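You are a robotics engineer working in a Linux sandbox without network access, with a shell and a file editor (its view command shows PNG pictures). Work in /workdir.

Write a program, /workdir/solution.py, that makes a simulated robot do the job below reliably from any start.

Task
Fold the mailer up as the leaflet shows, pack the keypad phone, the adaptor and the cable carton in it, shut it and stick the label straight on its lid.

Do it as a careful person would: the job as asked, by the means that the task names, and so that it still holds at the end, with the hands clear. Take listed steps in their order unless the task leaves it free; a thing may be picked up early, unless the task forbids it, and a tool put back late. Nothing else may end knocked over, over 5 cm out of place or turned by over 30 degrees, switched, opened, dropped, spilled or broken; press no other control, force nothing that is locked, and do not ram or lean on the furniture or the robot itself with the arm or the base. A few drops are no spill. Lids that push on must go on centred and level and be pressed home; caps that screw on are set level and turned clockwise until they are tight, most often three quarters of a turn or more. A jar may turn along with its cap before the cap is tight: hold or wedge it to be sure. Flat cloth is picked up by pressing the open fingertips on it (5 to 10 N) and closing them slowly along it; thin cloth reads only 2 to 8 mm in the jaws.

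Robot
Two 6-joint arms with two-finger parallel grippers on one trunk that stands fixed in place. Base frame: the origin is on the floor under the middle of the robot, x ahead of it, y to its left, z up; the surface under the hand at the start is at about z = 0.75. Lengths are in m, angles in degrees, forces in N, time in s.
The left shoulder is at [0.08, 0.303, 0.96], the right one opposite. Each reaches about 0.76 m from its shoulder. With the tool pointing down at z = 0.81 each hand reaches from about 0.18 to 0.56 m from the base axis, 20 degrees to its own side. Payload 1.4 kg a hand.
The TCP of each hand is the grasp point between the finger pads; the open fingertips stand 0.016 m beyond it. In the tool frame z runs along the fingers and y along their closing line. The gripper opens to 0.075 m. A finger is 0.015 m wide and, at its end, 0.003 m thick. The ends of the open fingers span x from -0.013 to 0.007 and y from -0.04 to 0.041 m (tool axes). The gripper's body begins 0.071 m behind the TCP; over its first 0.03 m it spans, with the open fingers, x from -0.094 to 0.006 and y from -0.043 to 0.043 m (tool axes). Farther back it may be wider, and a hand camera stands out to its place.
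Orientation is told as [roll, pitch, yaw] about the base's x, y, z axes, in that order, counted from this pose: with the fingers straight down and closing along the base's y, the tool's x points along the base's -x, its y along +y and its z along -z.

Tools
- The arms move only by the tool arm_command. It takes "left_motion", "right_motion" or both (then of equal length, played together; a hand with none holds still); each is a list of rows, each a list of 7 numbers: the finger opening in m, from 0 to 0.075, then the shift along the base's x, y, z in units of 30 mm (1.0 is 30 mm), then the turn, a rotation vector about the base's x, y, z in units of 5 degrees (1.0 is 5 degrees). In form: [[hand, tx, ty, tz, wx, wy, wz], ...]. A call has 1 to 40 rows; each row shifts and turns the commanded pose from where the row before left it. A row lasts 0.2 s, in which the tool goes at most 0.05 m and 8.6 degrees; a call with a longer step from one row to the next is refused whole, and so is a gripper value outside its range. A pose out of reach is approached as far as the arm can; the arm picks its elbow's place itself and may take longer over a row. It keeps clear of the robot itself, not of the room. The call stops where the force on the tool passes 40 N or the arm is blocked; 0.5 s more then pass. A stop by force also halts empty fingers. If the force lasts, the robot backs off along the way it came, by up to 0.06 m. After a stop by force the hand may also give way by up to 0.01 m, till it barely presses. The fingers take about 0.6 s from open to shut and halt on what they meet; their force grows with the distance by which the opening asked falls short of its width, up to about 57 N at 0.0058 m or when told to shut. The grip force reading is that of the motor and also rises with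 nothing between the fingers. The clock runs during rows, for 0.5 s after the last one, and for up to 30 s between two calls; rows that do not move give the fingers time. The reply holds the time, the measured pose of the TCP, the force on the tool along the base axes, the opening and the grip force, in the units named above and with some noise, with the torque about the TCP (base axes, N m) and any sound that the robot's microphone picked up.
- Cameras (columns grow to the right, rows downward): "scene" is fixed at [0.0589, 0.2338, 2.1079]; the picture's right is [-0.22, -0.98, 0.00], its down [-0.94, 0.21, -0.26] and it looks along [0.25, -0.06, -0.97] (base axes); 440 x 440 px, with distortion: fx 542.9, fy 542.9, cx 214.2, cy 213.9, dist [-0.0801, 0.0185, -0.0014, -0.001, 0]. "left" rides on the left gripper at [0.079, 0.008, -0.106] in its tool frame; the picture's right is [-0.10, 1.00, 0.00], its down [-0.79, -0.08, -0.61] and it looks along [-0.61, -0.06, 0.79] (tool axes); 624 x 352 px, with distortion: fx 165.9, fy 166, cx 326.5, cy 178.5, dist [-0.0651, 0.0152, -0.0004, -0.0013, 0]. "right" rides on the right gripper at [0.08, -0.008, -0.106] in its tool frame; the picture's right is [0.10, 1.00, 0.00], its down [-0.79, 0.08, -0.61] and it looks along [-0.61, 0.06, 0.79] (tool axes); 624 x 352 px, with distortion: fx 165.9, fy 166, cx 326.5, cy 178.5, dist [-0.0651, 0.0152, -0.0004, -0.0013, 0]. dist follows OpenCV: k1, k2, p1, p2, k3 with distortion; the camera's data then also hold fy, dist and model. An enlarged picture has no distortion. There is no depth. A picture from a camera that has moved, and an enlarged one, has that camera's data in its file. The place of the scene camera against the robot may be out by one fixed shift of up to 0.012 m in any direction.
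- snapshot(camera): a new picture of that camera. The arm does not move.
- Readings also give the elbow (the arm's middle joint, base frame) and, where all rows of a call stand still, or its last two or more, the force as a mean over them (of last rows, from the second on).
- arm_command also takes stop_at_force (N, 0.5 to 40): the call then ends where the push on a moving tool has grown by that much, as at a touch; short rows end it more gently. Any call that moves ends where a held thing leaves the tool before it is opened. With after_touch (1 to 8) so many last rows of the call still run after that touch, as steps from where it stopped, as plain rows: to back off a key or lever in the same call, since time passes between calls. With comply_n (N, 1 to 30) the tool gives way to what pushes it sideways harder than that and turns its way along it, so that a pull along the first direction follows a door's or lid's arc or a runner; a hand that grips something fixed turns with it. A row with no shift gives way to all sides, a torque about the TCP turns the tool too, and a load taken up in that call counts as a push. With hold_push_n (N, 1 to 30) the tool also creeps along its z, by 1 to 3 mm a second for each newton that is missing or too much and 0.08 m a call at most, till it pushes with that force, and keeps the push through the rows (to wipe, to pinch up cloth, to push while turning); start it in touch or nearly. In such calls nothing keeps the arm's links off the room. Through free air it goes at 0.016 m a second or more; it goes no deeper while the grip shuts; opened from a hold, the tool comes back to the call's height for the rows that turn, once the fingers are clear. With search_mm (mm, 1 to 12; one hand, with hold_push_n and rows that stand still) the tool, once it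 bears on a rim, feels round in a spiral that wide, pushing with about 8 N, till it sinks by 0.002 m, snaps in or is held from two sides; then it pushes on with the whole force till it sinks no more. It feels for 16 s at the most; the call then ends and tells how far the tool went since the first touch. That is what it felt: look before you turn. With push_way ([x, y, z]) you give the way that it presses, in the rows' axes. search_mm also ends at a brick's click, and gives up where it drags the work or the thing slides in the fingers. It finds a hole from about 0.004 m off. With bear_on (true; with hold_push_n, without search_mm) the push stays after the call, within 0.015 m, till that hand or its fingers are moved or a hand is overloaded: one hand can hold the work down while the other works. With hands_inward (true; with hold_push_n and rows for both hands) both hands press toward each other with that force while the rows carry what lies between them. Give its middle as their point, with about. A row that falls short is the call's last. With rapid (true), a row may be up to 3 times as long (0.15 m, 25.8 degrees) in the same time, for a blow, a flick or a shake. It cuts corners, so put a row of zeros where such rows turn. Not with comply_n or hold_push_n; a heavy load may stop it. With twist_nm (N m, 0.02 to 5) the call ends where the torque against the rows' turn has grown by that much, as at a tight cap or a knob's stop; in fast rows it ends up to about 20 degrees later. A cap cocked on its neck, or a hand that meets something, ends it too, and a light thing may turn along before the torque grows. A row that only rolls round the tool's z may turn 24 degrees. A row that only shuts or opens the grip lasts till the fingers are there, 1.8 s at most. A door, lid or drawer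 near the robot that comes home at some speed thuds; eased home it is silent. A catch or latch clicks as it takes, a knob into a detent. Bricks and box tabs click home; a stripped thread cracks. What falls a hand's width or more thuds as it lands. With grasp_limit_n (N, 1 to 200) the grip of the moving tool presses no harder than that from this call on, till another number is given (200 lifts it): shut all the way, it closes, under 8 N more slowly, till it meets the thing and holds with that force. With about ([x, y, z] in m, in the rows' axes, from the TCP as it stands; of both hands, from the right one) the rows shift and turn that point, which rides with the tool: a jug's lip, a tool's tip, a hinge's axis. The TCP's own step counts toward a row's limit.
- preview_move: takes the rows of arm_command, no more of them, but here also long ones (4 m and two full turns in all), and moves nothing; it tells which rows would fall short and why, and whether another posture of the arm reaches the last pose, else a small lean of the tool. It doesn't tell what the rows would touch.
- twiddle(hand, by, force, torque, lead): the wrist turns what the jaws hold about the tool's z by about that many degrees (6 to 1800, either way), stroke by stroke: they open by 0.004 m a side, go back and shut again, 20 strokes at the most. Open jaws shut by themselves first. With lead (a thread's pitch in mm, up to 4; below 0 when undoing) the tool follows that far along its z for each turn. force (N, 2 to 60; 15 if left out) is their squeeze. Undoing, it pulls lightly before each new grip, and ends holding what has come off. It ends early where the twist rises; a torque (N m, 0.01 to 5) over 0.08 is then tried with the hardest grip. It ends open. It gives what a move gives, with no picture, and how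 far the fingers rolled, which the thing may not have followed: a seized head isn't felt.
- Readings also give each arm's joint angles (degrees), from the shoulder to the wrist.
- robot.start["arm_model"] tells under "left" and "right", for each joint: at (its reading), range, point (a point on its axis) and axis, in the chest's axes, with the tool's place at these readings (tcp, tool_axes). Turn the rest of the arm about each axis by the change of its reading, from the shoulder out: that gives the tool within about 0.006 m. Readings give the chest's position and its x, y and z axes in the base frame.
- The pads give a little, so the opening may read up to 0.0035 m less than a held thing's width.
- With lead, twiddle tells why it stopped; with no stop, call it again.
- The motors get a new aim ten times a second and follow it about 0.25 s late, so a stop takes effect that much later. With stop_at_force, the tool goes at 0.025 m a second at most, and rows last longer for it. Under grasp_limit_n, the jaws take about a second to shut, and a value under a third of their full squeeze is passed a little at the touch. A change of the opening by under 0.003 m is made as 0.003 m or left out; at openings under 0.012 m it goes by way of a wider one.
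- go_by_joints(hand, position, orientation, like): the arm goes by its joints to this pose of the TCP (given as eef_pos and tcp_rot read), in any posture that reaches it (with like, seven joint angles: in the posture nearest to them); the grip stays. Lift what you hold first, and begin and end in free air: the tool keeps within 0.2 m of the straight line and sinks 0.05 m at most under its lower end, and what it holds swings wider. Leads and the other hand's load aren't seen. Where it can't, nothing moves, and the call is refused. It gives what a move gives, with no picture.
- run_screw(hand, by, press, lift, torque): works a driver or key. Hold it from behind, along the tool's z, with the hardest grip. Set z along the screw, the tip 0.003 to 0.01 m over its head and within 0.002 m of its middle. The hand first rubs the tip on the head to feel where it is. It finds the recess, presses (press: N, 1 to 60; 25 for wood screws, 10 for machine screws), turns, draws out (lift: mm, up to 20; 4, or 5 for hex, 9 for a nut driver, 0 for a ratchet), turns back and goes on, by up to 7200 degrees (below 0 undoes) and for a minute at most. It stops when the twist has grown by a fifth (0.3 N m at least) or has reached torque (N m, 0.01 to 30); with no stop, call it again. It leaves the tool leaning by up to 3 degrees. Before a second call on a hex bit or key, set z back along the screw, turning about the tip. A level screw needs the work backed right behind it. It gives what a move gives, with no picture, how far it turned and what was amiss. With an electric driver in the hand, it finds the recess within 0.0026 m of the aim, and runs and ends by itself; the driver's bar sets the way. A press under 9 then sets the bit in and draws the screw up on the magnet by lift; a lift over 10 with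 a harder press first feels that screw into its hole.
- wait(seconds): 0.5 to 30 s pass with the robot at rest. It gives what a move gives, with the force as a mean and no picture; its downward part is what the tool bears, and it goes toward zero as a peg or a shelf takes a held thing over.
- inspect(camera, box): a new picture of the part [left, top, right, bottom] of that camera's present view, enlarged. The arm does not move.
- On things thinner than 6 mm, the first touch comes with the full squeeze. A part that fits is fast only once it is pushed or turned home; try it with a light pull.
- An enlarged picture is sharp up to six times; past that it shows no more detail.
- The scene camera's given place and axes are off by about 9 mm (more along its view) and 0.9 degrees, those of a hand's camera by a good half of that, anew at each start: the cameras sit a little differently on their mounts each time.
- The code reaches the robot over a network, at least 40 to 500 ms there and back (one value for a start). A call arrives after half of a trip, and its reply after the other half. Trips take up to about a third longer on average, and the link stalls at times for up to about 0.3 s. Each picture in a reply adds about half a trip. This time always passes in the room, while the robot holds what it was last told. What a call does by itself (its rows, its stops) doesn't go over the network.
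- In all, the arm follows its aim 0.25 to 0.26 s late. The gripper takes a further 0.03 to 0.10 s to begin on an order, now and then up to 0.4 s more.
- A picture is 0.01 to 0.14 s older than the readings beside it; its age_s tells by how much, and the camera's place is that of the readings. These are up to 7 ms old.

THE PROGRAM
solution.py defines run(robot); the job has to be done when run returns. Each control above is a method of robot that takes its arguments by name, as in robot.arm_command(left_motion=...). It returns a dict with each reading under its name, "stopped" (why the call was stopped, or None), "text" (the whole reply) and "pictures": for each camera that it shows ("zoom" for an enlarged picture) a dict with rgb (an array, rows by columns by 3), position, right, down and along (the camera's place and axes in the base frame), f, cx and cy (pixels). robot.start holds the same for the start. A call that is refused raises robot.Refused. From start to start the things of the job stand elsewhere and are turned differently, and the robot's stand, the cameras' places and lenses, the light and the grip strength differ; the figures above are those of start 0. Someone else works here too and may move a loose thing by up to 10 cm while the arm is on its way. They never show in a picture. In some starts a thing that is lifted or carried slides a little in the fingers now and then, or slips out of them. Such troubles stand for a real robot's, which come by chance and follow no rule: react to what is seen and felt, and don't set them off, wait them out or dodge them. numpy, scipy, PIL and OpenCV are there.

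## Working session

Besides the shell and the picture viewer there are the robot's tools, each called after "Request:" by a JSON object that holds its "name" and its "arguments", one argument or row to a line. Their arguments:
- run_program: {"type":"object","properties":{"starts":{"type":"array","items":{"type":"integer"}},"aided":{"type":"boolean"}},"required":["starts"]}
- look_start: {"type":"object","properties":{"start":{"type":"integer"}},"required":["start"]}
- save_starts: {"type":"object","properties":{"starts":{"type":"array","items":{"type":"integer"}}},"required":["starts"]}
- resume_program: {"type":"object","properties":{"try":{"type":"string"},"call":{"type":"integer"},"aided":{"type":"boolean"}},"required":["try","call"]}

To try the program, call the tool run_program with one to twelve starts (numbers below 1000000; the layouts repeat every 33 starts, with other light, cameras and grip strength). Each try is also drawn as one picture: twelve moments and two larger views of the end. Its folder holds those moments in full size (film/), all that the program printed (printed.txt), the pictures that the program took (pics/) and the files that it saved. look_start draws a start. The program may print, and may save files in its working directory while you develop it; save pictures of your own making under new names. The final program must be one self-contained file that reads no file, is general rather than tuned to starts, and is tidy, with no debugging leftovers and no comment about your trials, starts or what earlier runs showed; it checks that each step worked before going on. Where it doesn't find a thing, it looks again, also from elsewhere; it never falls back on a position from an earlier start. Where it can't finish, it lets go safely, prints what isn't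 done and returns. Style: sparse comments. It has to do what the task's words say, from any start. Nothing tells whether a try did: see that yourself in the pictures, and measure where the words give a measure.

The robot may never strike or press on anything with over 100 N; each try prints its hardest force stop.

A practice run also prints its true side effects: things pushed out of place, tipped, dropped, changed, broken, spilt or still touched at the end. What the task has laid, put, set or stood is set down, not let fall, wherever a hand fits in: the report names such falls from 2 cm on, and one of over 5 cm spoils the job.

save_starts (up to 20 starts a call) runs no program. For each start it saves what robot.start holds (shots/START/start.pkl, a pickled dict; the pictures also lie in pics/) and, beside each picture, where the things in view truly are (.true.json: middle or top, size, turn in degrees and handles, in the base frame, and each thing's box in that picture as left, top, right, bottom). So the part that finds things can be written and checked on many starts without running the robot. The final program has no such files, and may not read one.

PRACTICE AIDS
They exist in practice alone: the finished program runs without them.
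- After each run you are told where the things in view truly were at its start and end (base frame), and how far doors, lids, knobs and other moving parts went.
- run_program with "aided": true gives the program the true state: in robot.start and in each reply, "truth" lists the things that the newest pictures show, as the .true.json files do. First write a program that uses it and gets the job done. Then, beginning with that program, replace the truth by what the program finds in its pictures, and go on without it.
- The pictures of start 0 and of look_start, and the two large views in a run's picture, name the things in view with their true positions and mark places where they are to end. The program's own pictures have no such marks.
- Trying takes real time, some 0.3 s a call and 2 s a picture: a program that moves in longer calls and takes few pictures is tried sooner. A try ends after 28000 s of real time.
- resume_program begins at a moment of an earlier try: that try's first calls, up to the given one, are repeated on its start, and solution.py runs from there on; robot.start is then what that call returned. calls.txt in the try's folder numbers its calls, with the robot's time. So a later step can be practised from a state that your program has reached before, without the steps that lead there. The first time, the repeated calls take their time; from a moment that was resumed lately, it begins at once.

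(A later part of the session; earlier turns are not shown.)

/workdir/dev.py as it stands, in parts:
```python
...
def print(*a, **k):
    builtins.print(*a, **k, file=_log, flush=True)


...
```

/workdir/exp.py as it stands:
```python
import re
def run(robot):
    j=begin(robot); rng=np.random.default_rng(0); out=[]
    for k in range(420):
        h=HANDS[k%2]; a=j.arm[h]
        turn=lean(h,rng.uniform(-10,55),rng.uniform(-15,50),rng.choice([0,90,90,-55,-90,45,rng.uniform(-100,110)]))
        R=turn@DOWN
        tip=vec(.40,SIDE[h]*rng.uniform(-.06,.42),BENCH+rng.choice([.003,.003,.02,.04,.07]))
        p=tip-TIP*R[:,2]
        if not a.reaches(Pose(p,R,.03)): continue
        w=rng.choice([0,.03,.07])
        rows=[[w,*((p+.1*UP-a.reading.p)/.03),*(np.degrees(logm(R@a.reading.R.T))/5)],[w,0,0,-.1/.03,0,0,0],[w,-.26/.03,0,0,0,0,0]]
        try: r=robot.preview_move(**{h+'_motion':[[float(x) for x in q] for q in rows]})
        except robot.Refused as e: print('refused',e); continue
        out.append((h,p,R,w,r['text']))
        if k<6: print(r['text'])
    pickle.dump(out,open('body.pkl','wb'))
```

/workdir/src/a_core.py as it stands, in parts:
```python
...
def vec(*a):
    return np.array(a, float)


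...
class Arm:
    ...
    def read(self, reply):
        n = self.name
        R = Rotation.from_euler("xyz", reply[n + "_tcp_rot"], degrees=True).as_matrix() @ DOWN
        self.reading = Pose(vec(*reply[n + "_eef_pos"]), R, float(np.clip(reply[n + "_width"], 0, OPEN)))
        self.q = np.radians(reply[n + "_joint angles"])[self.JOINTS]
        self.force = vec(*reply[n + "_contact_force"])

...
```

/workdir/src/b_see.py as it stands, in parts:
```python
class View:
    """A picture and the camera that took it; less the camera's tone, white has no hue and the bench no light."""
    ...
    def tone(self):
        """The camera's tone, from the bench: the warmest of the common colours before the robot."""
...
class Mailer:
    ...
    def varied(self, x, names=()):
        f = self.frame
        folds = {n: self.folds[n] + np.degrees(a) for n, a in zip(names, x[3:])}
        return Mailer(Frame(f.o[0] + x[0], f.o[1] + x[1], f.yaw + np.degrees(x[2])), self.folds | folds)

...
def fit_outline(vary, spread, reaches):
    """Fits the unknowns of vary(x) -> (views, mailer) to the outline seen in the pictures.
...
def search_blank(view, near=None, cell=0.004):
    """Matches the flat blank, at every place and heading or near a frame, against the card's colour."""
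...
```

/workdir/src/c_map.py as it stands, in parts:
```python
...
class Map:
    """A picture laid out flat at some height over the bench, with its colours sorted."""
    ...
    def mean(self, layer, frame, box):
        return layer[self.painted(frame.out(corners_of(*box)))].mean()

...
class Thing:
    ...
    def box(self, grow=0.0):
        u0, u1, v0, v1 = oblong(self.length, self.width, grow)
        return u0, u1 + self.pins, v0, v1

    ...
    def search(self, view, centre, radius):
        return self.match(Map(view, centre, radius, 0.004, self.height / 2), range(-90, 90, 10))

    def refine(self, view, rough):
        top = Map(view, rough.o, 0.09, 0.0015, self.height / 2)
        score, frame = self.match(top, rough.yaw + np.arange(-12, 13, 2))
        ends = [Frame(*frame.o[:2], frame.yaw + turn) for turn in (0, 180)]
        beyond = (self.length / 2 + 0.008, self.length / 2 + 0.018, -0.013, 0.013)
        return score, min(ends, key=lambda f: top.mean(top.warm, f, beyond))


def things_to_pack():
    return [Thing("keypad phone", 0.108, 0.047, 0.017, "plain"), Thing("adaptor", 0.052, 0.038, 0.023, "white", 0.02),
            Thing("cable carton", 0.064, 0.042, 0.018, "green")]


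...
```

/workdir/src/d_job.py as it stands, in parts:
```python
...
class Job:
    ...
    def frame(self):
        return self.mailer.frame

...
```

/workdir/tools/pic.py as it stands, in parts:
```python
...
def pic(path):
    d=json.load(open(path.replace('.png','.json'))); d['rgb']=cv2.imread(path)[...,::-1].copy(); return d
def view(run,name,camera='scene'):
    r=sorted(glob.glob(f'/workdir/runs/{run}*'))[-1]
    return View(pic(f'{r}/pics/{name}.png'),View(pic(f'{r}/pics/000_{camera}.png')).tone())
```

```bash
cd /workdir && cat src/z_run.py dev.py
```

```text
class Worker(Labeller):
    def learn_cameras(self, places, frame=None):
        """Calibrates on the flat blank; again, if the blank was moved meanwhile."""
        errors = [self.arm[h].errors for h in HANDS] + [self.eyes.scene_error]
        for _ in range(3):
            self.calibrate(frame or self.frame, places)
            fitted = self.frame
            self.find_blank()
            if fitted.near(self.frame, 0.006, 2):
                self.mailer.frame = fitted
                return
            self.arm["left"].errors, self.arm["right"].errors, self.eyes.scene_error = errors
            self.find_blank()
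        raise Trouble("the cameras could not be calibrated")

    def survey(self):
        self.park(*HANDS)
        self.find_blank()
        self.learn_cameras(ROUGH, Frame(*np.clip(self.frame.out(MIDDLE / 2)[:2], (0.38, -0.04), (0.43, 0.04)), 0))
        self.find_label()
        for thing in self.things:
            self.locate(thing)
        self.room = Room(self.eyes.look("scene"), self.mailer, self.things, self.label)

    def make_room(self):
        _, self.plan, way, in_way = self.room.plan(self.frame, self.things)
        needed = self.room.needed(self.plan, way)
        for thing in in_way:
            for _ in range(5):
                self.locate(thing)
                if self.shift(thing, needed):
                    break
            else:
                raise Trouble(f"the {thing.name} could not be moved aside")

    def place_blank(self):
        goal = self.plan["flat"]
        for attempt in range(14):
            self.find_blank()
            if (abs(self.frame.o[:2] - goal[:2]) < (0.007, 0.012)).all() and abs(wrap(self.frame.yaw - goal[2])) < 3:
                return self.learn_cameras(FINE)
            way = self.room.way(self.frame, goal, self.things)
            turns = abs(wrap(way[:, 2] - self.frame.yaw))
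            for most in (58, 42, 27, 12):
                part = way[:max(2, np.argmax(turns > most))] if turns.max() > most else way
                if self.drag([Frame(*f) for f in part[:1:-3][::-1]] or [Frame(*part[-1])]):
                    break
        raise Trouble("the blank could not be slid into place")

    def go_to(self, hand, stage):
        self.carry(hand, Frame(*self.plan[stage]))

    def fold_ends(self):
        for attempt in range(8):
            lifted = self.pry_front()
            self.track()
            if (lifted or attempt % 2) and self.crack_back():
                break
        else:
            raise Trouble("the front wall could not be lifted")
        self.raise_back()
        self.park(*HANDS)
        self.track("front", "back", "lid")

    def fold_left_ears(self):
        self.take_front("right")
        self.go_to("right", "ears")
        self.track("back")
        self.fold_ear("left", "back", True)
        self.fold_ear("left", "front")
        self.park("left")
        self.track("back", "left back ear", "left front ear")
        self.stand_back()
        self.stand_front("right", 87)
        self.clamp_ears("left")
        self.release("right")

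    def fold_right_ears(self):
        self.fold_ear("right", "back")
        self.fold_ear("right", "front")
        self.take_ears("right")
        self.release("left")

    def fold_left_side(self):
        self.go_to("right", "left")
        self.raise_side("left")
        self.roll_side("left")
        self.release("right")
        self.park("right")

    def fold_right_side(self):
        self.go_to("left", "right")
        self.raise_side("right")
        self.roll_side("right")
        self.release("right")
        self.park("right")
        self.go_to("left", "pack")
        self.release("left")
        self.park("left")
        self.mailer.folds |= {"front": 89, "back": 88, "lid": 0}
        self.track()

    def pack_all(self):
        for thing in list(self.things):
            self.pack(thing)
        self.track()

    def fold_flaps(self):
        self.hold_front("left")
        self.go_to("left", "shut")
        self.fold_tuck()
        self.fold_wing("right")
        self.park("right")
        self.release("left", 0.026)
        self.park("left")
        self.track()
        self.hold_front("right")
        self.fold_wing("left")
        self.park("left")
        self.release("right", 0.026)
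        self.park("right")
        self.track("tuck")

    def shut(self):
        self.shut_lid()
        self.press_lid()
        self.park("left")
        self.mailer.folds |= {"back": 90, "lid": 90, "tuck": 90, "left wing": 90, "right wing": 90}
        self.track()

    def stick_label(self):
        self.find_label()
        z = self.pinch_label()
        if z is None or not self.peel_label(z):
            raise Trouble("the label could not be taken")
        held = Frame(*self.frame.out((-0.007, -0.005, 0))[:2], self.frame.yaw)
        self.lay_label(held)
        self.press_label(held, turned(held, 0, 0.007))

    def steps(self):
        return (self.survey, self.make_room, self.place_blank, self.fold_ends, self.fold_left_ears, self.fold_right_ears,
                self.fold_left_side, self.fold_right_side, self.pack_all, self.fold_flaps, self.shut, self.stick_label)


def run(robot):
    job = Worker(robot)
    try:
        for step in job.steps():
            step()
    except Trouble as trouble:
        print("Not done:", trouble)


# ---------------- development only ----------------
import base64, pickle, zlib, traceback
import time, builtins
np.set_printoptions(precision=3, suppress=True, linewidth=200)
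_log = open('log.txt', 'w')


def print(*a, **k):
    builtins.print(*a, **k, file=_log, flush=True)


Top = Job
while Top.__subclasses__(): Top = Top.__subclasses__()[0]


def freeze(o):
    if isinstance(o, Job): return ('@', 'Job', freeze(vars(o)))
    if isinstance(o, Spy): return ('@spy',)
    if isinstance(o, dict): return {k: freeze(v) for k, v in o.items() if k not in ('pictures', 'truth', 'text')}
    if isinstance(o, list): return [freeze(v) for v in o]
    if type(o).__name__ in ('Rig', 'Arm', 'Pose', 'Frame', 'Eyes', 'View', 'Mailer', 'Job', 'Thing', 'Room', 'Map'):
        d = {k: v for k, v in vars(o).items() if not (type(o).__name__ == 'Eyes' and k == 'rig') and k not in ('log', 'hue')}
        if 'rgb' in d: d['rgb'] = None
        if type(o).__name__ == 'Map': d = {k: d[k] for k in ('x', 'y', 'cell')}
        return ('@', type(o).__name__, freeze(d))
    return o


def thaw(o, spy):
    if isinstance(o, tuple) and len(o) and isinstance(o[0], str) and o[0] == '@spy': return spy
    if isinstance(o, tuple) and len(o) and isinstance(o[0], str) and o[0] == '@':
        x = object.__new__(Top if o[1] == "Job" else globals()[o[1]]); vars(x).update(thaw(o[2], spy))
        if o[1] == 'Pose' and 'push' in vars(x): x.load = np.r_[x.push, cross(TIP * x.R[:, 2], x.push)]
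        return x
    if isinstance(o, dict): return {k: thaw(v, spy) for k, v in o.items()}
    if isinstance(o, list): return [thaw(v, spy) for v in o]
    return o


class Spy:
    def __init__(s, robot):
        s.r = robot; s.start = robot.start; s.Refused = robot.Refused; s.n = 0; s.parts = {}; s.seen = []; s.note(robot.start)
        s.job = None; s.fmax = 0

    def note(s, r):
        s.clock = r.get('clock') or getattr(s, 'clock', 0)
        for t in r.get('truth') or []: s.parts[t['name']] = t
        if r.get('truth'): s.seen = [t['name'] for t in r['truth']]

    def __getattr__(s, name):
        f = getattr(s.r, name)

        def call(**k):
            r = f(**k); s.n += 1; s.note(r)
            if r['stopped']: print('  [%d] STOP' % s.n, r['stopped'][:200], r.get('left_contact_force'), r.get('right_contact_force'))
            for l in r['text'].split('\n'):
                if name == 'arm_command' and l.strip() and not l.startswith(('clock', 'left_', 'right_', 'chest', 'left joints', 'right joints', 'stops so far', 'stopped in')): print('  [%d] >>' % s.n, l[:220])
            return r
        return call


SPY = None
ONLY = []


def ckpt(name):
    pickle.dump((SPY.n, freeze(SPY.job), SPY.parts), open('ck_%s.pkl' % name, 'wb')); print('== ckpt', name, 'call', SPY.n)


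def say(tag='', *hands):
    s, j = SPY, SPY.job
    f = j.mailer.frame; out = '%d %s' % (s.n, tag)
    for h in hands:
        a = j.rig.arm[h]
        out += ' %s%s F%s w%.0f' % (h[0].upper(), np.round(f.into(a.actual.point()) * 1000).astype(int), np.round(a.force @ f.R).astype(int), a.reading.w * 1000) + (' g%.0f' % j.rig.reply[h + '_grasp_force'] if j.rig.reply[h + '_grasp_force'] > 2 and a.reading.w > .001 else '')
    if 'mailer' in s.parts:
        m = s.parts['mailer']
        out += ' m%s %.0f' % (np.round(f.into(m['centre']) * 1000).astype(int), wrap(m['yaw'] + 90 - f.yaw)) + (' t%.0f' % m['tilt'] if m['tilt'] else '')
        out += ' ' + ' '.join('%s=%.0f' % (''.join(x[0] for x in n.split()[1:]) + ('g' if 'wing' in n else ''), s.parts[n]['now']) for n in sorted(s.seen) if 'now' in s.parts[n] and abs(s.parts[n]['now']) > 1.4 and (not ONLY or any(o in n for o in ONLY)))
    print(out.replace('[ ', '[').replace('[ ', '[').replace('   ', ' ').replace('  ', ' '))


def zoom(c=(0, 0, 0.03), r=0.17):
    return SPY.job.eyes.overview(SPY.job.mailer.frame.out(c), r)


def begin(robot):
    global SPY
    SPY = Spy(robot)
    if STATE:
        SPY.n, frozen, parts = pickle.loads(zlib.decompress(base64.b64decode(STATE)))
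        SPY.parts = parts | SPY.parts
        SPY.job = thaw(frozen, SPY); SPY.job.eyes.rig = SPY.job.rig; SPY.job.arm = SPY.job.rig.arm
        if not hasattr(SPY.job.eyes, 'tones'): SPY.job.eyes.tones = {c: View(p).tone() for c, p in robot.start['pictures'].items()}
    else:
        SPY.job = Top(SPY)
    return SPY.job


def cheat(gauge=(0.010, -0.002)):
    m = SPY.parts['mailer']; j = SPY.job
    j.mailer = Mailer(Frame(m['centre'][0] - gauge[0], m['centre'][1] - gauge[1], wrap(m['yaw'] + 90)), j.mailer.folds)


import sys
QUIET = [False]
_move = Rig.move


def _logged(self, *a, **k):
    ok = _move(self, *a, **k)
    f = sys._getframe(1)
    while f.f_code.co_name in ('nudge', '<lambda>', 'go'): f = f.f_back
    if not QUIET[0] and f.f_code.co_name not in ('park', 'calibrate'):
        say('%s+%d' % (f.f_code.co_name[:9], f.f_lineno - f.f_code.co_firstlineno), *[h for h in HANDS if h in k])
    return ok


Rig.move = _logged


_track = Job.track


def _tracked(self, *a, **k):
    r = _track(self, *a, **k); f = self.frame
    print('   track', np.round(f.o[:2] * 1000), '%.1f' % f.yaw, {n: round(self.mailer.folds[n]) for n in a}, np.round(r, 2)); say('seen')
    return r


Job.track = _tracked


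def watch(cls, name, show=None):
    f = getattr(cls, name)

    def g(self, *a, **k):
        r = f(self, *a, **k)
        print('   .%s' % name, *(show(self, r, *a) if show else [r])); return r
    setattr(cls, name, g)


def true_of(name, frame=None):
    t = SPY.parts.get(name)
    if not t: return '-'
    m = SPY.parts['mailer']; f = SPY.job.frame
    if frame == 'box':
        F = Frame(*m['centre'][:2], m['yaw'] + 90); return '%s %.0f t%.0f' % (np.round(F.into(t['centre']) * 1000).astype(int), wrap(t['yaw'] + 90 - F.yaw), t['tilt'])
    return '%s %.0f t%.0f' % (np.round(frame.into(t['centre']) * 1000).astype(int), wrap(t['yaw'] + 90 - frame.yaw, 180), t['tilt'])


def P3(f): return '(%.3f %.3f %.0f)' % tuple(f.place if isinstance(f, Frame) else f)


watch(Job, 'find_blank', lambda j, r: [P3(j.frame), true_of('mailer', j.frame)])
watch(Job, 'calibrate', lambda j, r, *a: [np.round(r, 1), P3(j.frame), true_of('mailer', j.frame)])
watch(Job, 'measure', lambda j, r, *a: [{n: round(r[0].folds[n], 1) for n in a}, '%.2f' % r[1], P3(r[0].frame), [SPY.parts.get('mailer %s' % n, {}).get('now') for n in ('back wall', 'lid')]])
watch(Room, 'plan', lambda j, r, *a: ['%.1f' % r[0], *map(P3, r[1].values()), [t.name for t in r[3]], 'edge %.3f' % j.edge])
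watch(Packer, 'spot', lambda j, r, t, *a: [t.name, r and P3(r), r and true_of(t.name, r)])
watch(Packer, 'pick', lambda j, r, t, *a: [r, t.name, a, 'w%.0f' % (1000 * j.arm['left'].reading.w)])
watch(Packer, 'set_down', lambda j, r, t, fr, *a: [r, t.name, P3(fr[-1]), true_of(t.name, fr[-1])])
watch(Packer, 'pack', lambda j, r, t: [t.name, true_of(t.name, 'box')])
watch(Folder, 'pry_front')
watch(Labeller, 'find_label', lambda j, r: [P3(j.label), true_of('label', j.label)])
watch(Labeller, 'pinch_label', lambda j, r: [r, P3(j.label), true_of('label', j.label), j.squeeze('right'), j.arm['right'].reading.w])
watch(Labeller, 'peel_label', lambda j, r, z: [r, true_of('label', j.label), j.squeeze('right')])
watch(Labeller, 'lay_label', lambda j, r, z: [true_of('label', 'box')])
watch(Labeller, 'press_label', lambda j, r, *z: [true_of('label', 'box')])


def now(n): return SPY.parts.get('mailer ' + n, {}).get('now', np.nan)


FAILED = {
    'fold_ends': lambda: now('back wall') < 60 or now('front wall') < 25,
    'fold_left_ears': lambda: min(now('left back ear'), now('left front ear')) < 80,
    'fold_right_ears': lambda: min(now('right back ear'), now('right front ear')) < 80,
    'fold_left_side': lambda: now('left outer wall') < 85,
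    'fold_right_side': lambda: now('right outer wall') < 85,
    'shut': lambda: now('lid') < 70,
}


def steps(robot, first=None, last=None):
    j = begin(robot); t0 = time.time(); names = [s.__name__ for s in j.steps()]; res = 'all steps'
    for step in j.steps()[names.index(first) if first else 0:names.index(last) + 1 if last else None]:
        try: step()
        except Exception:
            print('#### FAIL', step.__name__, traceback.format_exc()[-700:]); res = 'exception in ' + step.__name__; break
        print('####', step.__name__, 'call', SPY.n, 't=%.0f' % SPY.clock, 'real %.0f' % (time.time() - t0)); say('####'); ckpt(step.__name__)
        if FAILED.get(step.__name__, bool)(): print('#### ABORT', step.__name__); res = 'bad after ' + step.__name__; break
    builtins.print(res)
    return j
```

```bash
cd /workdir && echo 'def run(robot): steps(robot)' > exp.py && ls runs/085_start17/pics runs/085_start11/pics | head -60; cat runs/085_start17/log.txt | tail -8; grep -n "spot\|pick" runs/085_start11/log.txt | head -30; cat tools/pic.py tools/mont.py tools/env.py
```

```text
runs/085_start11/pics:
000_left.json
000_left.png
000_right.json
000_right.png
000_scene.json
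000_scene.png
002_zoom.json
002_zoom.png
003_zoom.json
003_zoom.png
006_left.json
006_left.png
008_left.json
008_left.png
013_right.json
013_right.png
016_right.json
016_right.png
020_zoom.json
020_zoom.png
021_zoom.json
021_zoom.png
022_zoom.json
022_zoom.png
023_zoom.json
023_zoom.png
024_zoom.json
024_zoom.png
025_scene.json
025_scene.png
026_zoom.json
026_zoom.png
030_left.json
030_left.png
034_zoom.json
034_zoom.png
037_left.json
037_left.png
041_zoom.json
041_zoom.png
045_left.json
045_left.png
049_zoom.json
049_zoom.png
052_left.json
052_left.png
056_zoom.json
056_zoom.png
060_left.json
060_left.png

runs/085_start17/pics:
000_left.json
000_left.png
000_right.json
000_right.png
000_scene.json
000_scene.png
002_zoom.json
    self.find_blank()
    ~~~~~~~~~~~~~~~^^
  File "solution.py", line 2025, in g
    r = f(self, *a, **k)
  File "solution.py", line 1064, in find_blank
    raise Trouble("the flat mailer is not to be seen")
<run_path>.Trouble: the flat mailer is not to be seen

5:   .spot keypad phone (0.402 0.284 16) [ 4 -4  8] -1 t0
6:   .spot adaptor (0.629 0.304 208) [11  8 11] -2 t0
7:   .spot cable carton (0.509 0.373 -62) [8 1 9] 0 t0
12:   .spot keypad phone (0.402 0.284 18) [ 4 -5  8] -3 t0
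13:23 pick+4 L[-178 -49 135] F[-1 -1 0] w71 m[4 3 1] -0 
14:24 pick+5 L[-178 -49 70] F[-1 0 1] w71 m[4 3 1] -0 
15:   .spot keypad phone None None
16:   .pick False keypad phone (0, 27) w71
18:   .spot keypad phone (0.402 0.284 18) [ 4 -5  8] -3 t0
19:29 pick+4 L[-178 -48 134] F[-2 -3 -1] w71 m[4 3 1] -0 
20:30 pick+5 L[-178 -49 70] F[0 -1 1] w71 m[4 3 1] -0 
21:   .spot keypad phone None None
22:   .pick False keypad phone (0, 27) w71
24:   .spot keypad phone (0.402 0.284 18) [ 4 -5  8] -3 t0
25:35 pick+4 L[-179 -49 134] F[-1 -2 0] w71 m[4 3 1] -0 
26:36 pick+5 L[-178 -48 70] F[0 1 1] w71 m[4 3 1] -0 
27:   .spot keypad phone None None
28:   .pick False keypad phone (0, 27) w71
30:   .spot keypad phone (0.402 0.284 18) [ 4 -5  8] -3 t0
31:41 pick+4 L[-179 -48 137] F[-1 -2 -1] w71 m[4 3 1] -0 
32:42 pick+5 L[-179 -49 70] F[-1 -1 1] w71 m[4 3 1] -0 
33:   .spot keypad phone None None
34:   .pick False keypad phone (0, 27) w71
36:   .spot keypad phone (0.402 0.284 18) [ 4 -5  8] -3 t0
37:47 pick+4 L[-179 -50 134] F[0 -3 -1] w71 m[4 3 1] -0 
38:48 pick+5 L[-179 -49 70] F[0 0 1] w71 m[4 3 1] -0 
39:   .spot keypad phone None None
40:   .pick False keypad phone (0, 27) w71
exec(open('/workdir/tools/env.py').read())
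import json
def pic(path):
    d=json.load(open(path.replace('.png','.json'))); d['rgb']=cv2.imread(path)[...,::-1].copy(); return d
def view(run,name,camera='scene'):
    r=sorted(glob.glob(f'/workdir/runs/{run}*'))[-1]
    return View(pic(f'{r}/pics/{name}.png'),View(pic(f'{r}/pics/000_{camera}.png')).tone())
import sys,cv2,glob,numpy as np
# mont.py run pattern cols size [i0 i1]
run=sorted(glob.glob('/workdir/runs/*'))[-1] if sys.argv[1]=='-' else glob.glob('/workdir/runs/%03d_*'%int(sys.argv[1]))[0]
fs=sorted(f for p in sys.argv[2].split(',') for f in glob.glob(run+('/pics/*%s*.png'%p if not p.startswith('/') else p)))
cols=int(sys.argv[3]); W=int(sys.argv[4])
if len(sys.argv)>5: fs=fs[int(sys.argv[5]):int(sys.argv[6])]
ims=[]
for f in fs:
    im=cv2.imread(f); h,w=im.shape[:2]
    im=cv2.resize(im,(W,int(W*h/w)),interpolation=cv2.INTER_AREA if W<w else cv2.INTER_CUBIC)
    cv2.putText(im,f.split('/')[-1][:-4],(4,14),0,0.5,(0,255,255),1); ims.append(im)
rows=[]
for i in range(0,len(ims),cols):
    a=ims[i:i+cols]; H=max(x.shape[0] for x in a)
    a=[np.pad(x,((0,H-x.shape[0]),(0,0),(0,0))) for x in a]
    a+=[np.zeros((H,W,3),np.uint8)]*(cols-len(a)); rows.append(np.hstack(a))
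cv2.imwrite('/workdir/view/a.png',np.vstack(rows)); print(run,len(fs))
import sys,pickle,time,glob; sys.path.insert(0,'/workdir/tools')
exec(''.join(open(f).read() for f in sorted(glob.glob('/workdir/src/*.py'))))
np.set_printoptions(precision=3,suppress=True,linewidth=200)
START=pickle.load(open('/workdir/shots/22/start.pkl','rb'))
```

View /workdir/runs/085_start11/pics/052_left.png

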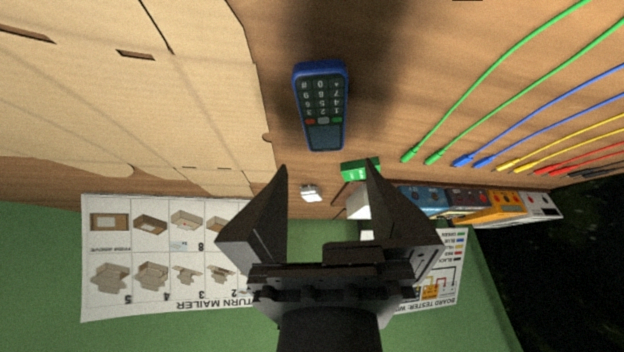

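```bash
cd /workdir && cat > /tmp/t1.py <<'E'
exec(open('/workdir/tools/pic.py').read())
import re
for run in ('085_start11','085_start2','085_start4','085_start131','085_start5'):
    r=f'/workdir/runs/{run}'
    fs=sorted(glob.glob(r+'/pics/*_left.png'))
    log=open(r+'/log.txt').read()
    ms=re.findall(r'\.spot keypad phone \(([-\d.]+) ([-\d.]+) ([-\d]+)\)',log)
    x,y,a=map(float,ms[-1])
    f=fs[-1]
    v=View(pic(f),View(pic(r+'/pics/000_left.png')).tone())
    t=things_to_pack()[0]
    s,rough=t.search(v,vec(x,y,0),0.09); s2,fr=t.refine(v,rough)
    top=Map(v,fr.o,0.09,0.0015,t.height/2)
    print(run,f[-14:],'%.2f %.2f'%(s,s2),fr.place,(x,y,a),'plain %.2f green %.2f warm %.2f'%(top.mean(top.plain,fr,t.box()),top.mean(top.green,fr,t.box()),top.mean(top.warm,fr,t.box())))
    cv2.imwrite(f'/workdir/view/s_{run}.png',np.hstack([top.plain,top.green,top.warm])*255)
ims=[cv2.imread(f) for f in sorted(glob.glob('/workdir/view/s_085*'))]
cv2.imwrite('/workdir/view/a.png',np.vstack(ims))
E
python3 /tmp/t1.py; ls runs/085_start17/pics
```

```text
085_start11 s/060_left.png 0.66 0.67 [  0.457   0.278 -82.   ] (0.402, 0.284, 18.0) plain 0.45 green 0.01 warm 0.54
085_start2 s/061_left.png 0.72 0.72 [ 0.376  0.128 24.   ] (0.38, 0.142, 24.0) plain 0.74 green 0.22 warm 0.04
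085_start4 s/062_left.png 0.39 0.44 [  0.273   0.307 168.   ] (0.236, 0.251, 66.0) plain 0.30 green 0.00 warm 0.41
085_start131 s/384_left.png 0.74 0.76 [ 0.364  0.376 24.   ] (0.382, 0.373, 20.0) plain 0.67 green 0.30 warm 0.03
085_start5 s/082_left.png 0.83 0.84 [  0.222   0.324 -92.   ] (0.219, 0.318, -94.0) plain 0.86 green 0.11 warm 0.03
000_left.json
000_left.png
000_right.json
000_right.png
000_scene.json
000_scene.png
002_zoom.json
002_zoom.png
003_zoom.json
003_zoom.png
004_zoom.json
004_zoom.png[ WARN:0@0.690] global loadsave.cpp:1063 imwrite_ Unsupported depth image for selected encoder is fallbacked to CV_8U.
```

View /workdir/runs/085_start17/pics/002_zoom.png

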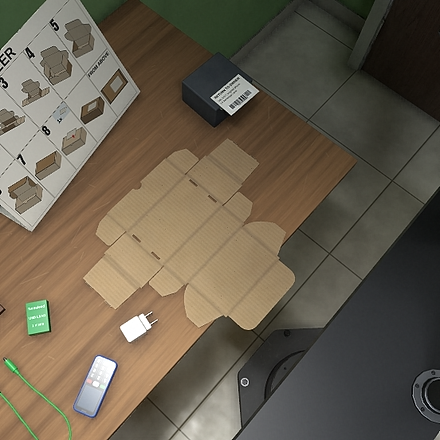

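```bash
cd /workdir && cat > /tmp/t1.py <<'E'
exec(open('/workdir/tools/pic.py').read())
for n in ('002_zoom','003_zoom','004_zoom'):
    v=view('085_start17',n)
    score,mailer=search_blank(v)
    x,_,share=fit_outline(lambda x:([v],mailer.varied(x)),vec(0.02,0.02,0.1),(6,4,3))
    print(score,share,mailer.frame.place,mailer.varied(x).frame.place)
v=view('085_start17','002_zoom')
card=np.interp(v.hue[...,0]-0.4*v.hue[...,1],(-.45,-.35,-.27,-.2),(-1,1,1,0))
ims=[cv2.resize(((card+1)*127).astype(np.uint8),(440,440))]
print(View(pic('/workdir/runs/085_start17/pics/000_scene.png')).tone())
cv2.imwrite('/workdir/view/a.png',np.hstack([cv2.cvtColor(ims[0],cv2.COLOR_GRAY2BGR),cv2.imread('/workdir/runs/085_start17/pics/000_scene.png'),cv2.resize(cv2.imread('/workdir/runs/085_start4/pics/062_left.png'),(780,440))]))
E
python3 /tmp/t1.py
```

```text
0.8358188919735109 0.3602693602693603 [   0.518    0.06  -180.   ] [   0.516    0.055 -179.942]
0.8371136880191451 0.32894736842105265 [   0.518    0.06  -180.   ] [   0.516    0.055 -179.979]
0.8377969454327897 0.39661016949152544 [   0.518    0.06  -180.   ] [   0.517    0.056 -179.866]
[0.003 0.04  4.601]
```

View /workdir/view/a.png

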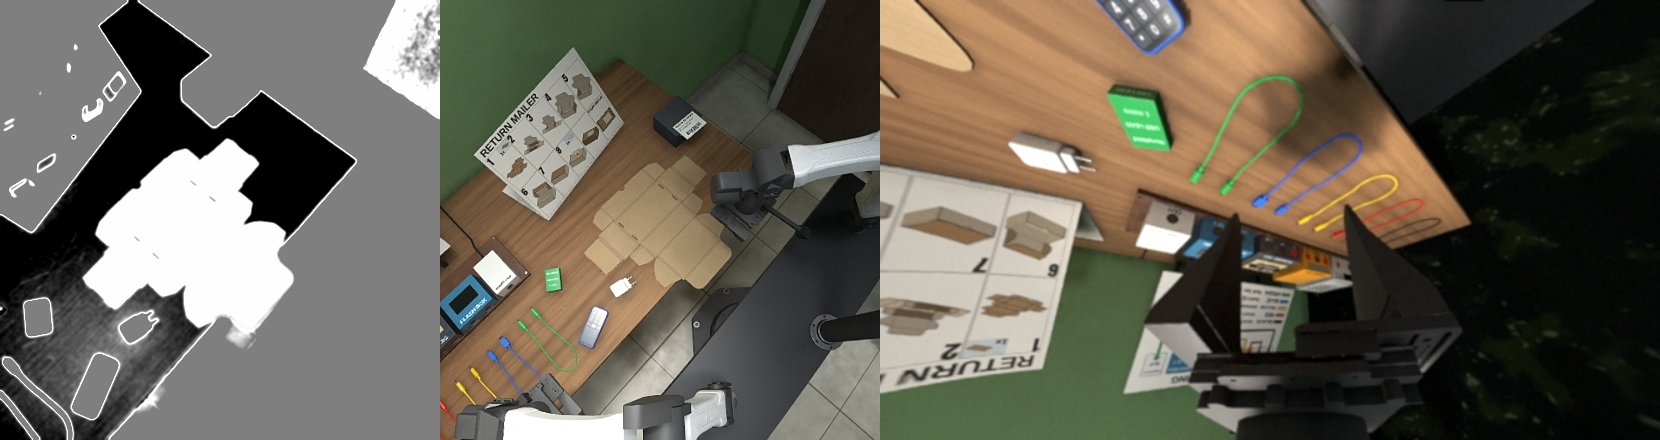

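```bash
cd /workdir && python3 - <<'E'
import cv2,glob,numpy as np
ims=[cv2.resize(cv2.imread(f),None,fx=2,fy=2) for f in sorted(glob.glob('/workdir/view/s_085*'))]
cv2.imwrite('/workdir/view/a.png',np.vstack(ims[:3]))
E
grep -v "^   \." runs/085_start4/log.txt | sed -n 1,30p | cut -c1-200
```

```text
#### survey call 21 t=32 real 63
21 #### m[-2 3 1] -1 
== ckpt survey call 21
  [23] >> left hand out of reach, approached as far as the arm can: row 5 (row 5: the arm would meet the robot's body; short by 0.015 m and 3.0 degrees)
23 pick+4 L[548 13 142] F[1 -1 1] w72 m[-2 3 1] -1 
  [24] >> left hand out of reach, approached as far as the arm can: row 1 (row 1: the arm would meet the robot's body; short by 0.02 m and 3.0 degrees)
24 pick+5 L[548 13 142] F[1 -1 0] w72 m[-2 3 1] -1 
26 withdraw+1 L[549 13 182] F[1 0 -2] w72 m[-2 3 1] -1 
  [29] >> left hand out of reach, approached as far as the arm can: row 5 (row 5: the arm would meet the robot's body; short by 0.017 m and 3.0 degrees)
29 pick+4 L[550 12 142] F[1 -1 0] w72 m[-2 3 1] -1 
  [30] >> left hand out of reach, approached as far as the arm can: row 1 (row 1: the arm would meet the robot's body; short by 0.019 m and 2.0 degrees)
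30 pick+5 L[550 13 141] F[1 -1 0] w72 m[-2 3 1] -1 
32 withdraw+1 L[551 13 181] F[-1 0 -1] w72 m[-2 3 1] -1 
  [35] >> left hand out of reach, approached as far as the arm can: row 5 (row 5: the arm would meet the robot's body; short by 0.018 m and 3.0 degrees)
35 pick+4 L[551 14 145] F[1 -1 1] w72 m[-2 3 1] -1 
  [36] >> left hand out of reach, approached as far as the arm can: row 1 (row 1: the arm would meet the robot's body; short by 0.017 m and 2.0 degrees)
36 pick+5 L[550 14 143] F[1 -1 0] w72 m[-2 3 1] -1 
38 withdraw+1 L[551 13 185] F[1 0 -1] w72 m[-2 3 1] -1 
  [41] >> left hand out of reach, approached as far as the arm can: row 5 (row 5: the arm would meet the robot's body; short by 0.017 m and 3.0 degrees)
41 pick+4 L[550 13 143] F[1 -1 2] w72 m[-2 3 1] -1 
  [42] >> left hand out of reach, approached as far as the arm can: row 1 (row 1: the arm would meet the robot's body; short by 0.019 m and 2.0 degrees)
42 pick+5 L[550 13 143] F[1 -1 1] w72 m[-2 3 1] -1 
44 withdraw+1 L[550 13 183] F[0 0 -2] w72 m[-2 3 1] -1 
  [47] >> left hand out of reach, approached as far as the arm can: row 5 (row 5: the arm would meet the robot's body; short by 0.018 m and 3.0 degrees)
47 pick+4 L[551 13 144] F[1 -1 1] w72 m[-2 3 1] -1 
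  [48] >> left hand out of reach, approached as far as the arm can: row 1 (row 1: the arm would meet the robot's body; short by 0.018 m and 2.0 degrees)
48 pick+5 L[550 14 142] F[1 -1 1] w72 m[-2 3 1] -1 
50 withdraw+1 L[550 13 183] F[0 0 -1] w72 m[-2 3 1] -1 
#### FAIL make_room Traceback (most recent call last):
  File "solution.py", line 2074, in steps
```

View /workdir/view/a.png

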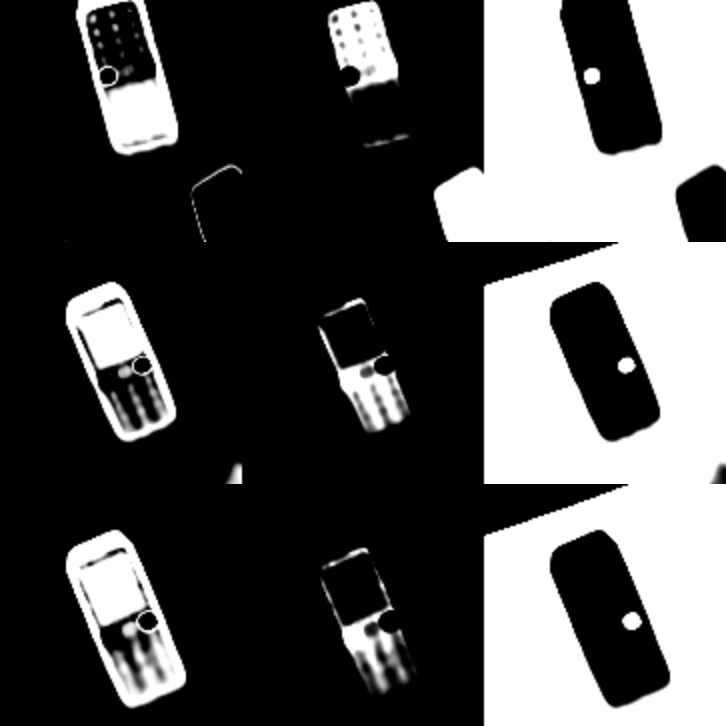

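```bash
cd /workdir && cat tools/dry.py tools/drysum.py | head -150; cat tools/chk.py; grep -n "out of reach" runs/085_start*/log.txt | cut -c1-190 | awk -F: '{k=$1; c[k]++; if(c[k]<=3) print}'
```

```text
exec(open('/workdir/tools/opt.py').read())
class _S: parts={"mailer back wall":{"now":0}}
SPY=_S()
LOG=[]; TAG=['']
def fake_move(self, step=0.02, turn=6.0, rest=0, options=None, **paths):
    for h,p in paths.items():
        p=list(p) if isinstance(p,(list,tuple)) else [p]
        a=self.arm[h]
        for pose in p:
            n=max(1,int(np.linalg.norm(pose.p-a.aim.p)/.05))
            for i in range(n-1): a.q,_=a.inverse(a.aim.towards(pose,(i+1)/n),a.q)
            for _ in range(2):
                q,miss=a.inverse(pose,a.q); a.q=q
                if miss<.001: break
            a.aim=pose; a.reading=pose
            LOG.append((TAG[0],h,pose,q,miss))
    self.reply=dict(self.reply,left_grasp_force=20,right_grasp_force=20,stopped=None)
    return True
def fake_follow(self,hand,poses,*a,**k): return fake_move(self,**{hand:poses})
Rig.move=fake_move; Rig.follow=fake_follow
def mk(x,y,yaw,folds):
    j=job(x,y,yaw); j.mailer.folds|=folds
    for a in j.arm.values(): a.errors=a.errors*0
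    j.park(*HANDS); del LOG[:]; return j
UPF={'front':86,'back':84}
def hold_ears(j,h): j.take_ears(h)
STEPS={
 'pry':({},lambda j:j.pry_front()),
 'crack':({},lambda j:(j.crack_back(),j.raise_back())),
 'lears':({'front':50,'back':82},lambda j:(j.take_front('right'),j.fold_ear('left','back',True),j.fold_ear('left','front'),j.stand_back(),j.clamp_ears('left'),j.release('right'))),
 'rears':(UPF,lambda j:(j.take_ears('left'),j.fold_ear('right','back'),j.fold_ear('right','front'),j.take_ears('right'))),
 'lroll':(UPF,lambda j:(j.take_ears('right'),j.raise_side('left'),j.roll_side('left'))),
 'rroll':(UPF,lambda j:(j.take_ears('left'),j.raise_side('right'),j.roll_side('right'),j.release('right'),j.release('left'))),
 'shut':(TRAY,lambda j:(j.hold_front('left'),j.fold_tuck(),j.fold_wing('right'),j.park('right'),j.release('left',.026),j.park('left'),j.hold_front('right'),j.fold_wing('left'),j.park('left'),j.release('right',.026),j.park('right'),j.shut_lid(),j.press_lid())),
}
def rate(name,x,y,yaw):
    folds,f=STEPS[name]; j=mk(x,y,yaw,folds); f(j)
    L=[l for l in LOG if l[2].p[2]<.955 or abs(l[2].p[1])<.46]
    miss=max(l[4] for l in L); dk=min(deck(l[2]) for l in L if l[2].p[2]<.9)
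    marg=min(np.degrees(min((l[3]-j.arm[l[1]].limits[:,0]).min(),(j.arm[l[1]].limits[:,1]-l[3]).min())) for l in L)
    return miss*1000,dk*1000,marg
if sys.argv[0]=='dry.py':
    for name in sys.argv[1:]:
        print('=====',name,'(miss/deck/jointmargin)',flush=True)
        for yaw in (-20,-10,0,10,20,30):
            print('yaw',yaw,' y:',*['%9d'%y for y in (-90,-60,-30,0,30,60,90,120)])
            for x in (.34,.36,.38,.40,.42,.44,.46):
                out=[]
                for y in (-.09,-.06,-.03,0,.03,.06,.09,.12):
                    m,d,g=rate(name,x,y,yaw); out.append('%9s'%(('M%.0f'%m if m>1.5 else '')+('D%.0f'%d if d<0 else '') or 'ok%.0f'%g))
                print('   x=%.2f '%x,*out,flush=True)
import sys,re
Y=(-90,-60,-30,0,30,60,90,120)
for f in sys.argv[1:]:
    for l in open(f):
        if l.startswith('====='): print('\n'+l.split()[1],end='')
        elif l.startswith('yaw'): print('\n  yaw%4s:'%l.split()[1],end='')
        else:
            t=l.split(); ok=[y for y,c in zip(Y,t[1:]) if c.startswith('ok') and int(c[2:])>=5]
            print(' %s%s'%(t[0][4:],'[%d,%d]'%(min(ok)//10,max(ok)//10) if ok else '-'),end='')
exec(open('/workdir/tools/env.py').read())
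ARMS={h:Arm(h,START) for h in HANDS}
for a in ARMS.values(): a.errors=a.errors*0
def hand_points(w):
    P=[];tag=[]
    zs=np.array([.016,-.009,-.023,-.034,-.04,-.05,-.06]);xl=[-.005,-.028,-.042,-.055,-.062,-.085,-.085];th=[.003,.009,.013,.017,.02,.026,.028]
    for s in (1,-1):
        for z in np.arange(.016,-.061,-.004):
            x0=np.interp(-z,-zs,xl);t=np.interp(-z,-zs,th)
            for x in np.linspace(x0,.006,max(3,int((.006-x0)/.005))):
                for y in (0,t): P.append((x,s*(w/2+y),z));tag.append('tip' if z>.009 else 'fin')
    for z in (-.06,-.072,-.083):
        for x in np.linspace(-.094,.006,11):
            for y in np.linspace(-.045,.045,10): P.append((x,y,z));tag.append('body')
    for z in np.arange(-.09,-.2,-.015):
        for a in range(0,360,30): P.append((-.044+.03*cos(a),.03*sin(a),z));tag.append('motor')
    for x in np.linspace(0,.1,8):
        for y in (-.02,0,.02):
            for z in (-.098,-.135): P.append((x,y,z));tag.append('cam')
    return np.array(P),np.array(tag)
def world(pose):
    P,t=hand_points(pose.w);return P@pose.R.T+pose.p,t
def clearance(pose,mailer,limit=.012):
    P,t=world(pose);out={}
    def note(name,d):
        for grp in ('tip','fin','rest'):
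            m=(t==grp) if grp!='rest' else ~np.isin(t,('tip','fin'))
            i=np.flatnonzero(m)[d[m].argmin()]
            if d[i]<limit: out[name+':'+t[i]]=int(round(d[i]*1000))
    note('bench',P[:,2]-BENCH)
    if mailer is not None:
        Q=mailer.frame.into(P); outside=(Q[:,1]>np.where(abs(Q[:,0])<.06,.235,.15))|(Q[:,0]>.28)
        note('THINGS',np.where(outside,Q[:,2]-.024,1.))
    if mailer is not None:
      for name,(R,tt) in mailer.placements().items():
        Q=(P-tt)@R;poly=(Mailer.outline(name)[:,:2]*1000).astype(np.float32);dz=abs(Q[:,2]-.0015)-.0015
        d=np.full(len(P),1.)
        for i in np.flatnonzero(dz<limit):
            e=max(0,-cv2.pointPolygonTest(poly,(float(Q[i,0]*1000),float(Q[i,1]*1000)),True))/1000
            d[i]=np.hypot(e,max(dz[i],0)) if e else dz[i]
        note(''.join(x[0] for x in name.split()[:-1])+name.split()[-1],d)
    return out
def ik(hand,pose,q=None):
    a=ARMS[hand];q=a.q if q is None else q
    for _ in range(4):
        q,miss=a.inverse(pose,q)
        if miss<.001:break
    return q,miss
def deck(pose):
    return min(pose.point(.096,0,-.12)[0]-.17,pose.point(-.02,0,-.06)[0]-.215)
def report(hand,poses,mailers=None,tags=None,limit=.008):
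    q=None
    for k,p in enumerate(poses):
        q,miss=ik(hand,p,q);m=mailers[k] if isinstance(mailers,list) else mailers
        print(tags[k] if tags is not None else k,np.round(np.degrees(q)).astype(int),'MISS %.0f'%(miss*1000) if miss>.001 else '','DECK %.0f'%(deck(p)*1000) if deck(p)<0.005 else '',' '.join('%s=%d'%x for x in clearance(p,m,limit).items()))
def apart(a,b):
    from scipy.spatial import cKDTree
    return int(1000*cKDTree(world(a)[0]).query(world(b)[0])[0].min())
class FakeRobot: start=START
def job(x=.41,y=0,yaw=0,**folds):
    Top=Job
    while Top.__subclasses__(): Top=Top.__subclasses__()[0]
    j=Top(FakeRobot());j.mailer=Mailer(Frame(x,y,yaw),{k.replace('_',' '):v for k,v in folds.items()});return j
runs/085_start0/log.txt:52:  [97] >> right hand out of reach, approached as far as the arm can: row 2 (row 2: the arm would meet the robot's body; short by 0.008 m and 0.0 degrees)
runs/085_start0/log.txt:54:  [98] >> right hand out of reach, approached as far as the arm can: row 1 (row 1: the arm would meet the robot's body; short by 0.01 m and 1.0 degrees)
runs/085_start0/log.txt:56:  [99] >> right hand out of reach, approached as far as the arm can: row 1 (row 1: the arm would meet the robot's body; short by 0.009 m and 2.0 degrees)
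runs/085_start22/log.txt:51:  [96] >> right hand out of reach, approached as far as the arm can: row 3 (row 3: the arm would meet the robot's body; short by 0.009 m and 0.0 degrees)
runs/085_start22/log.txt:53:  [97] >> right hand out of reach, approached as far as the arm can: row 1 (row 1: the arm would meet the robot's body; short by 0.009 m and 1.0 degrees)
runs/085_start22/log.txt:55:  [98] >> right hand out of reach, approached as far as the arm can: row 1 (row 1: the arm would meet the robot's body; short by 0.005 m and 2.0 degrees)
runs/085_start4/log.txt:13:  [23] >> left hand out of reach, approached as far as the arm can: row 5 (row 5: the arm would meet the robot's body; short by 0.015 m and 3.0 degrees)
runs/085_start4/log.txt:15:  [24] >> left hand out of reach, approached as far as the arm can: row 1 (row 1: the arm would meet the robot's body; short by 0.02 m and 3.0 degrees)
runs/085_start4/log.txt:21:  [29] >> left hand out of reach, approached as far as the arm can: row 5 (row 5: the arm would meet the robot's body; short by 0.017 m and 3.0 degrees)
runs/085_start5/log.txt:17:  [27] >> left hand out of reach, approached as far as the arm can: row 1 (row 1: the arm would meet the robot's body; short by 0.008 m and 0.0 degrees)
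runs/085_start5/log.txt:19:  [28] >> left hand out of reach, approached as far as the arm can: row 1 (row 1: the arm would meet the robot's body; short by 0.034 m and 1.0 degrees)
runs/085_start5/log.txt:28:  [36] >> left hand out of reach, approached as far as the arm can: row 2 (row 2: the arm would meet the robot's body; short by 0.01 m and 0.0 degrees)
```

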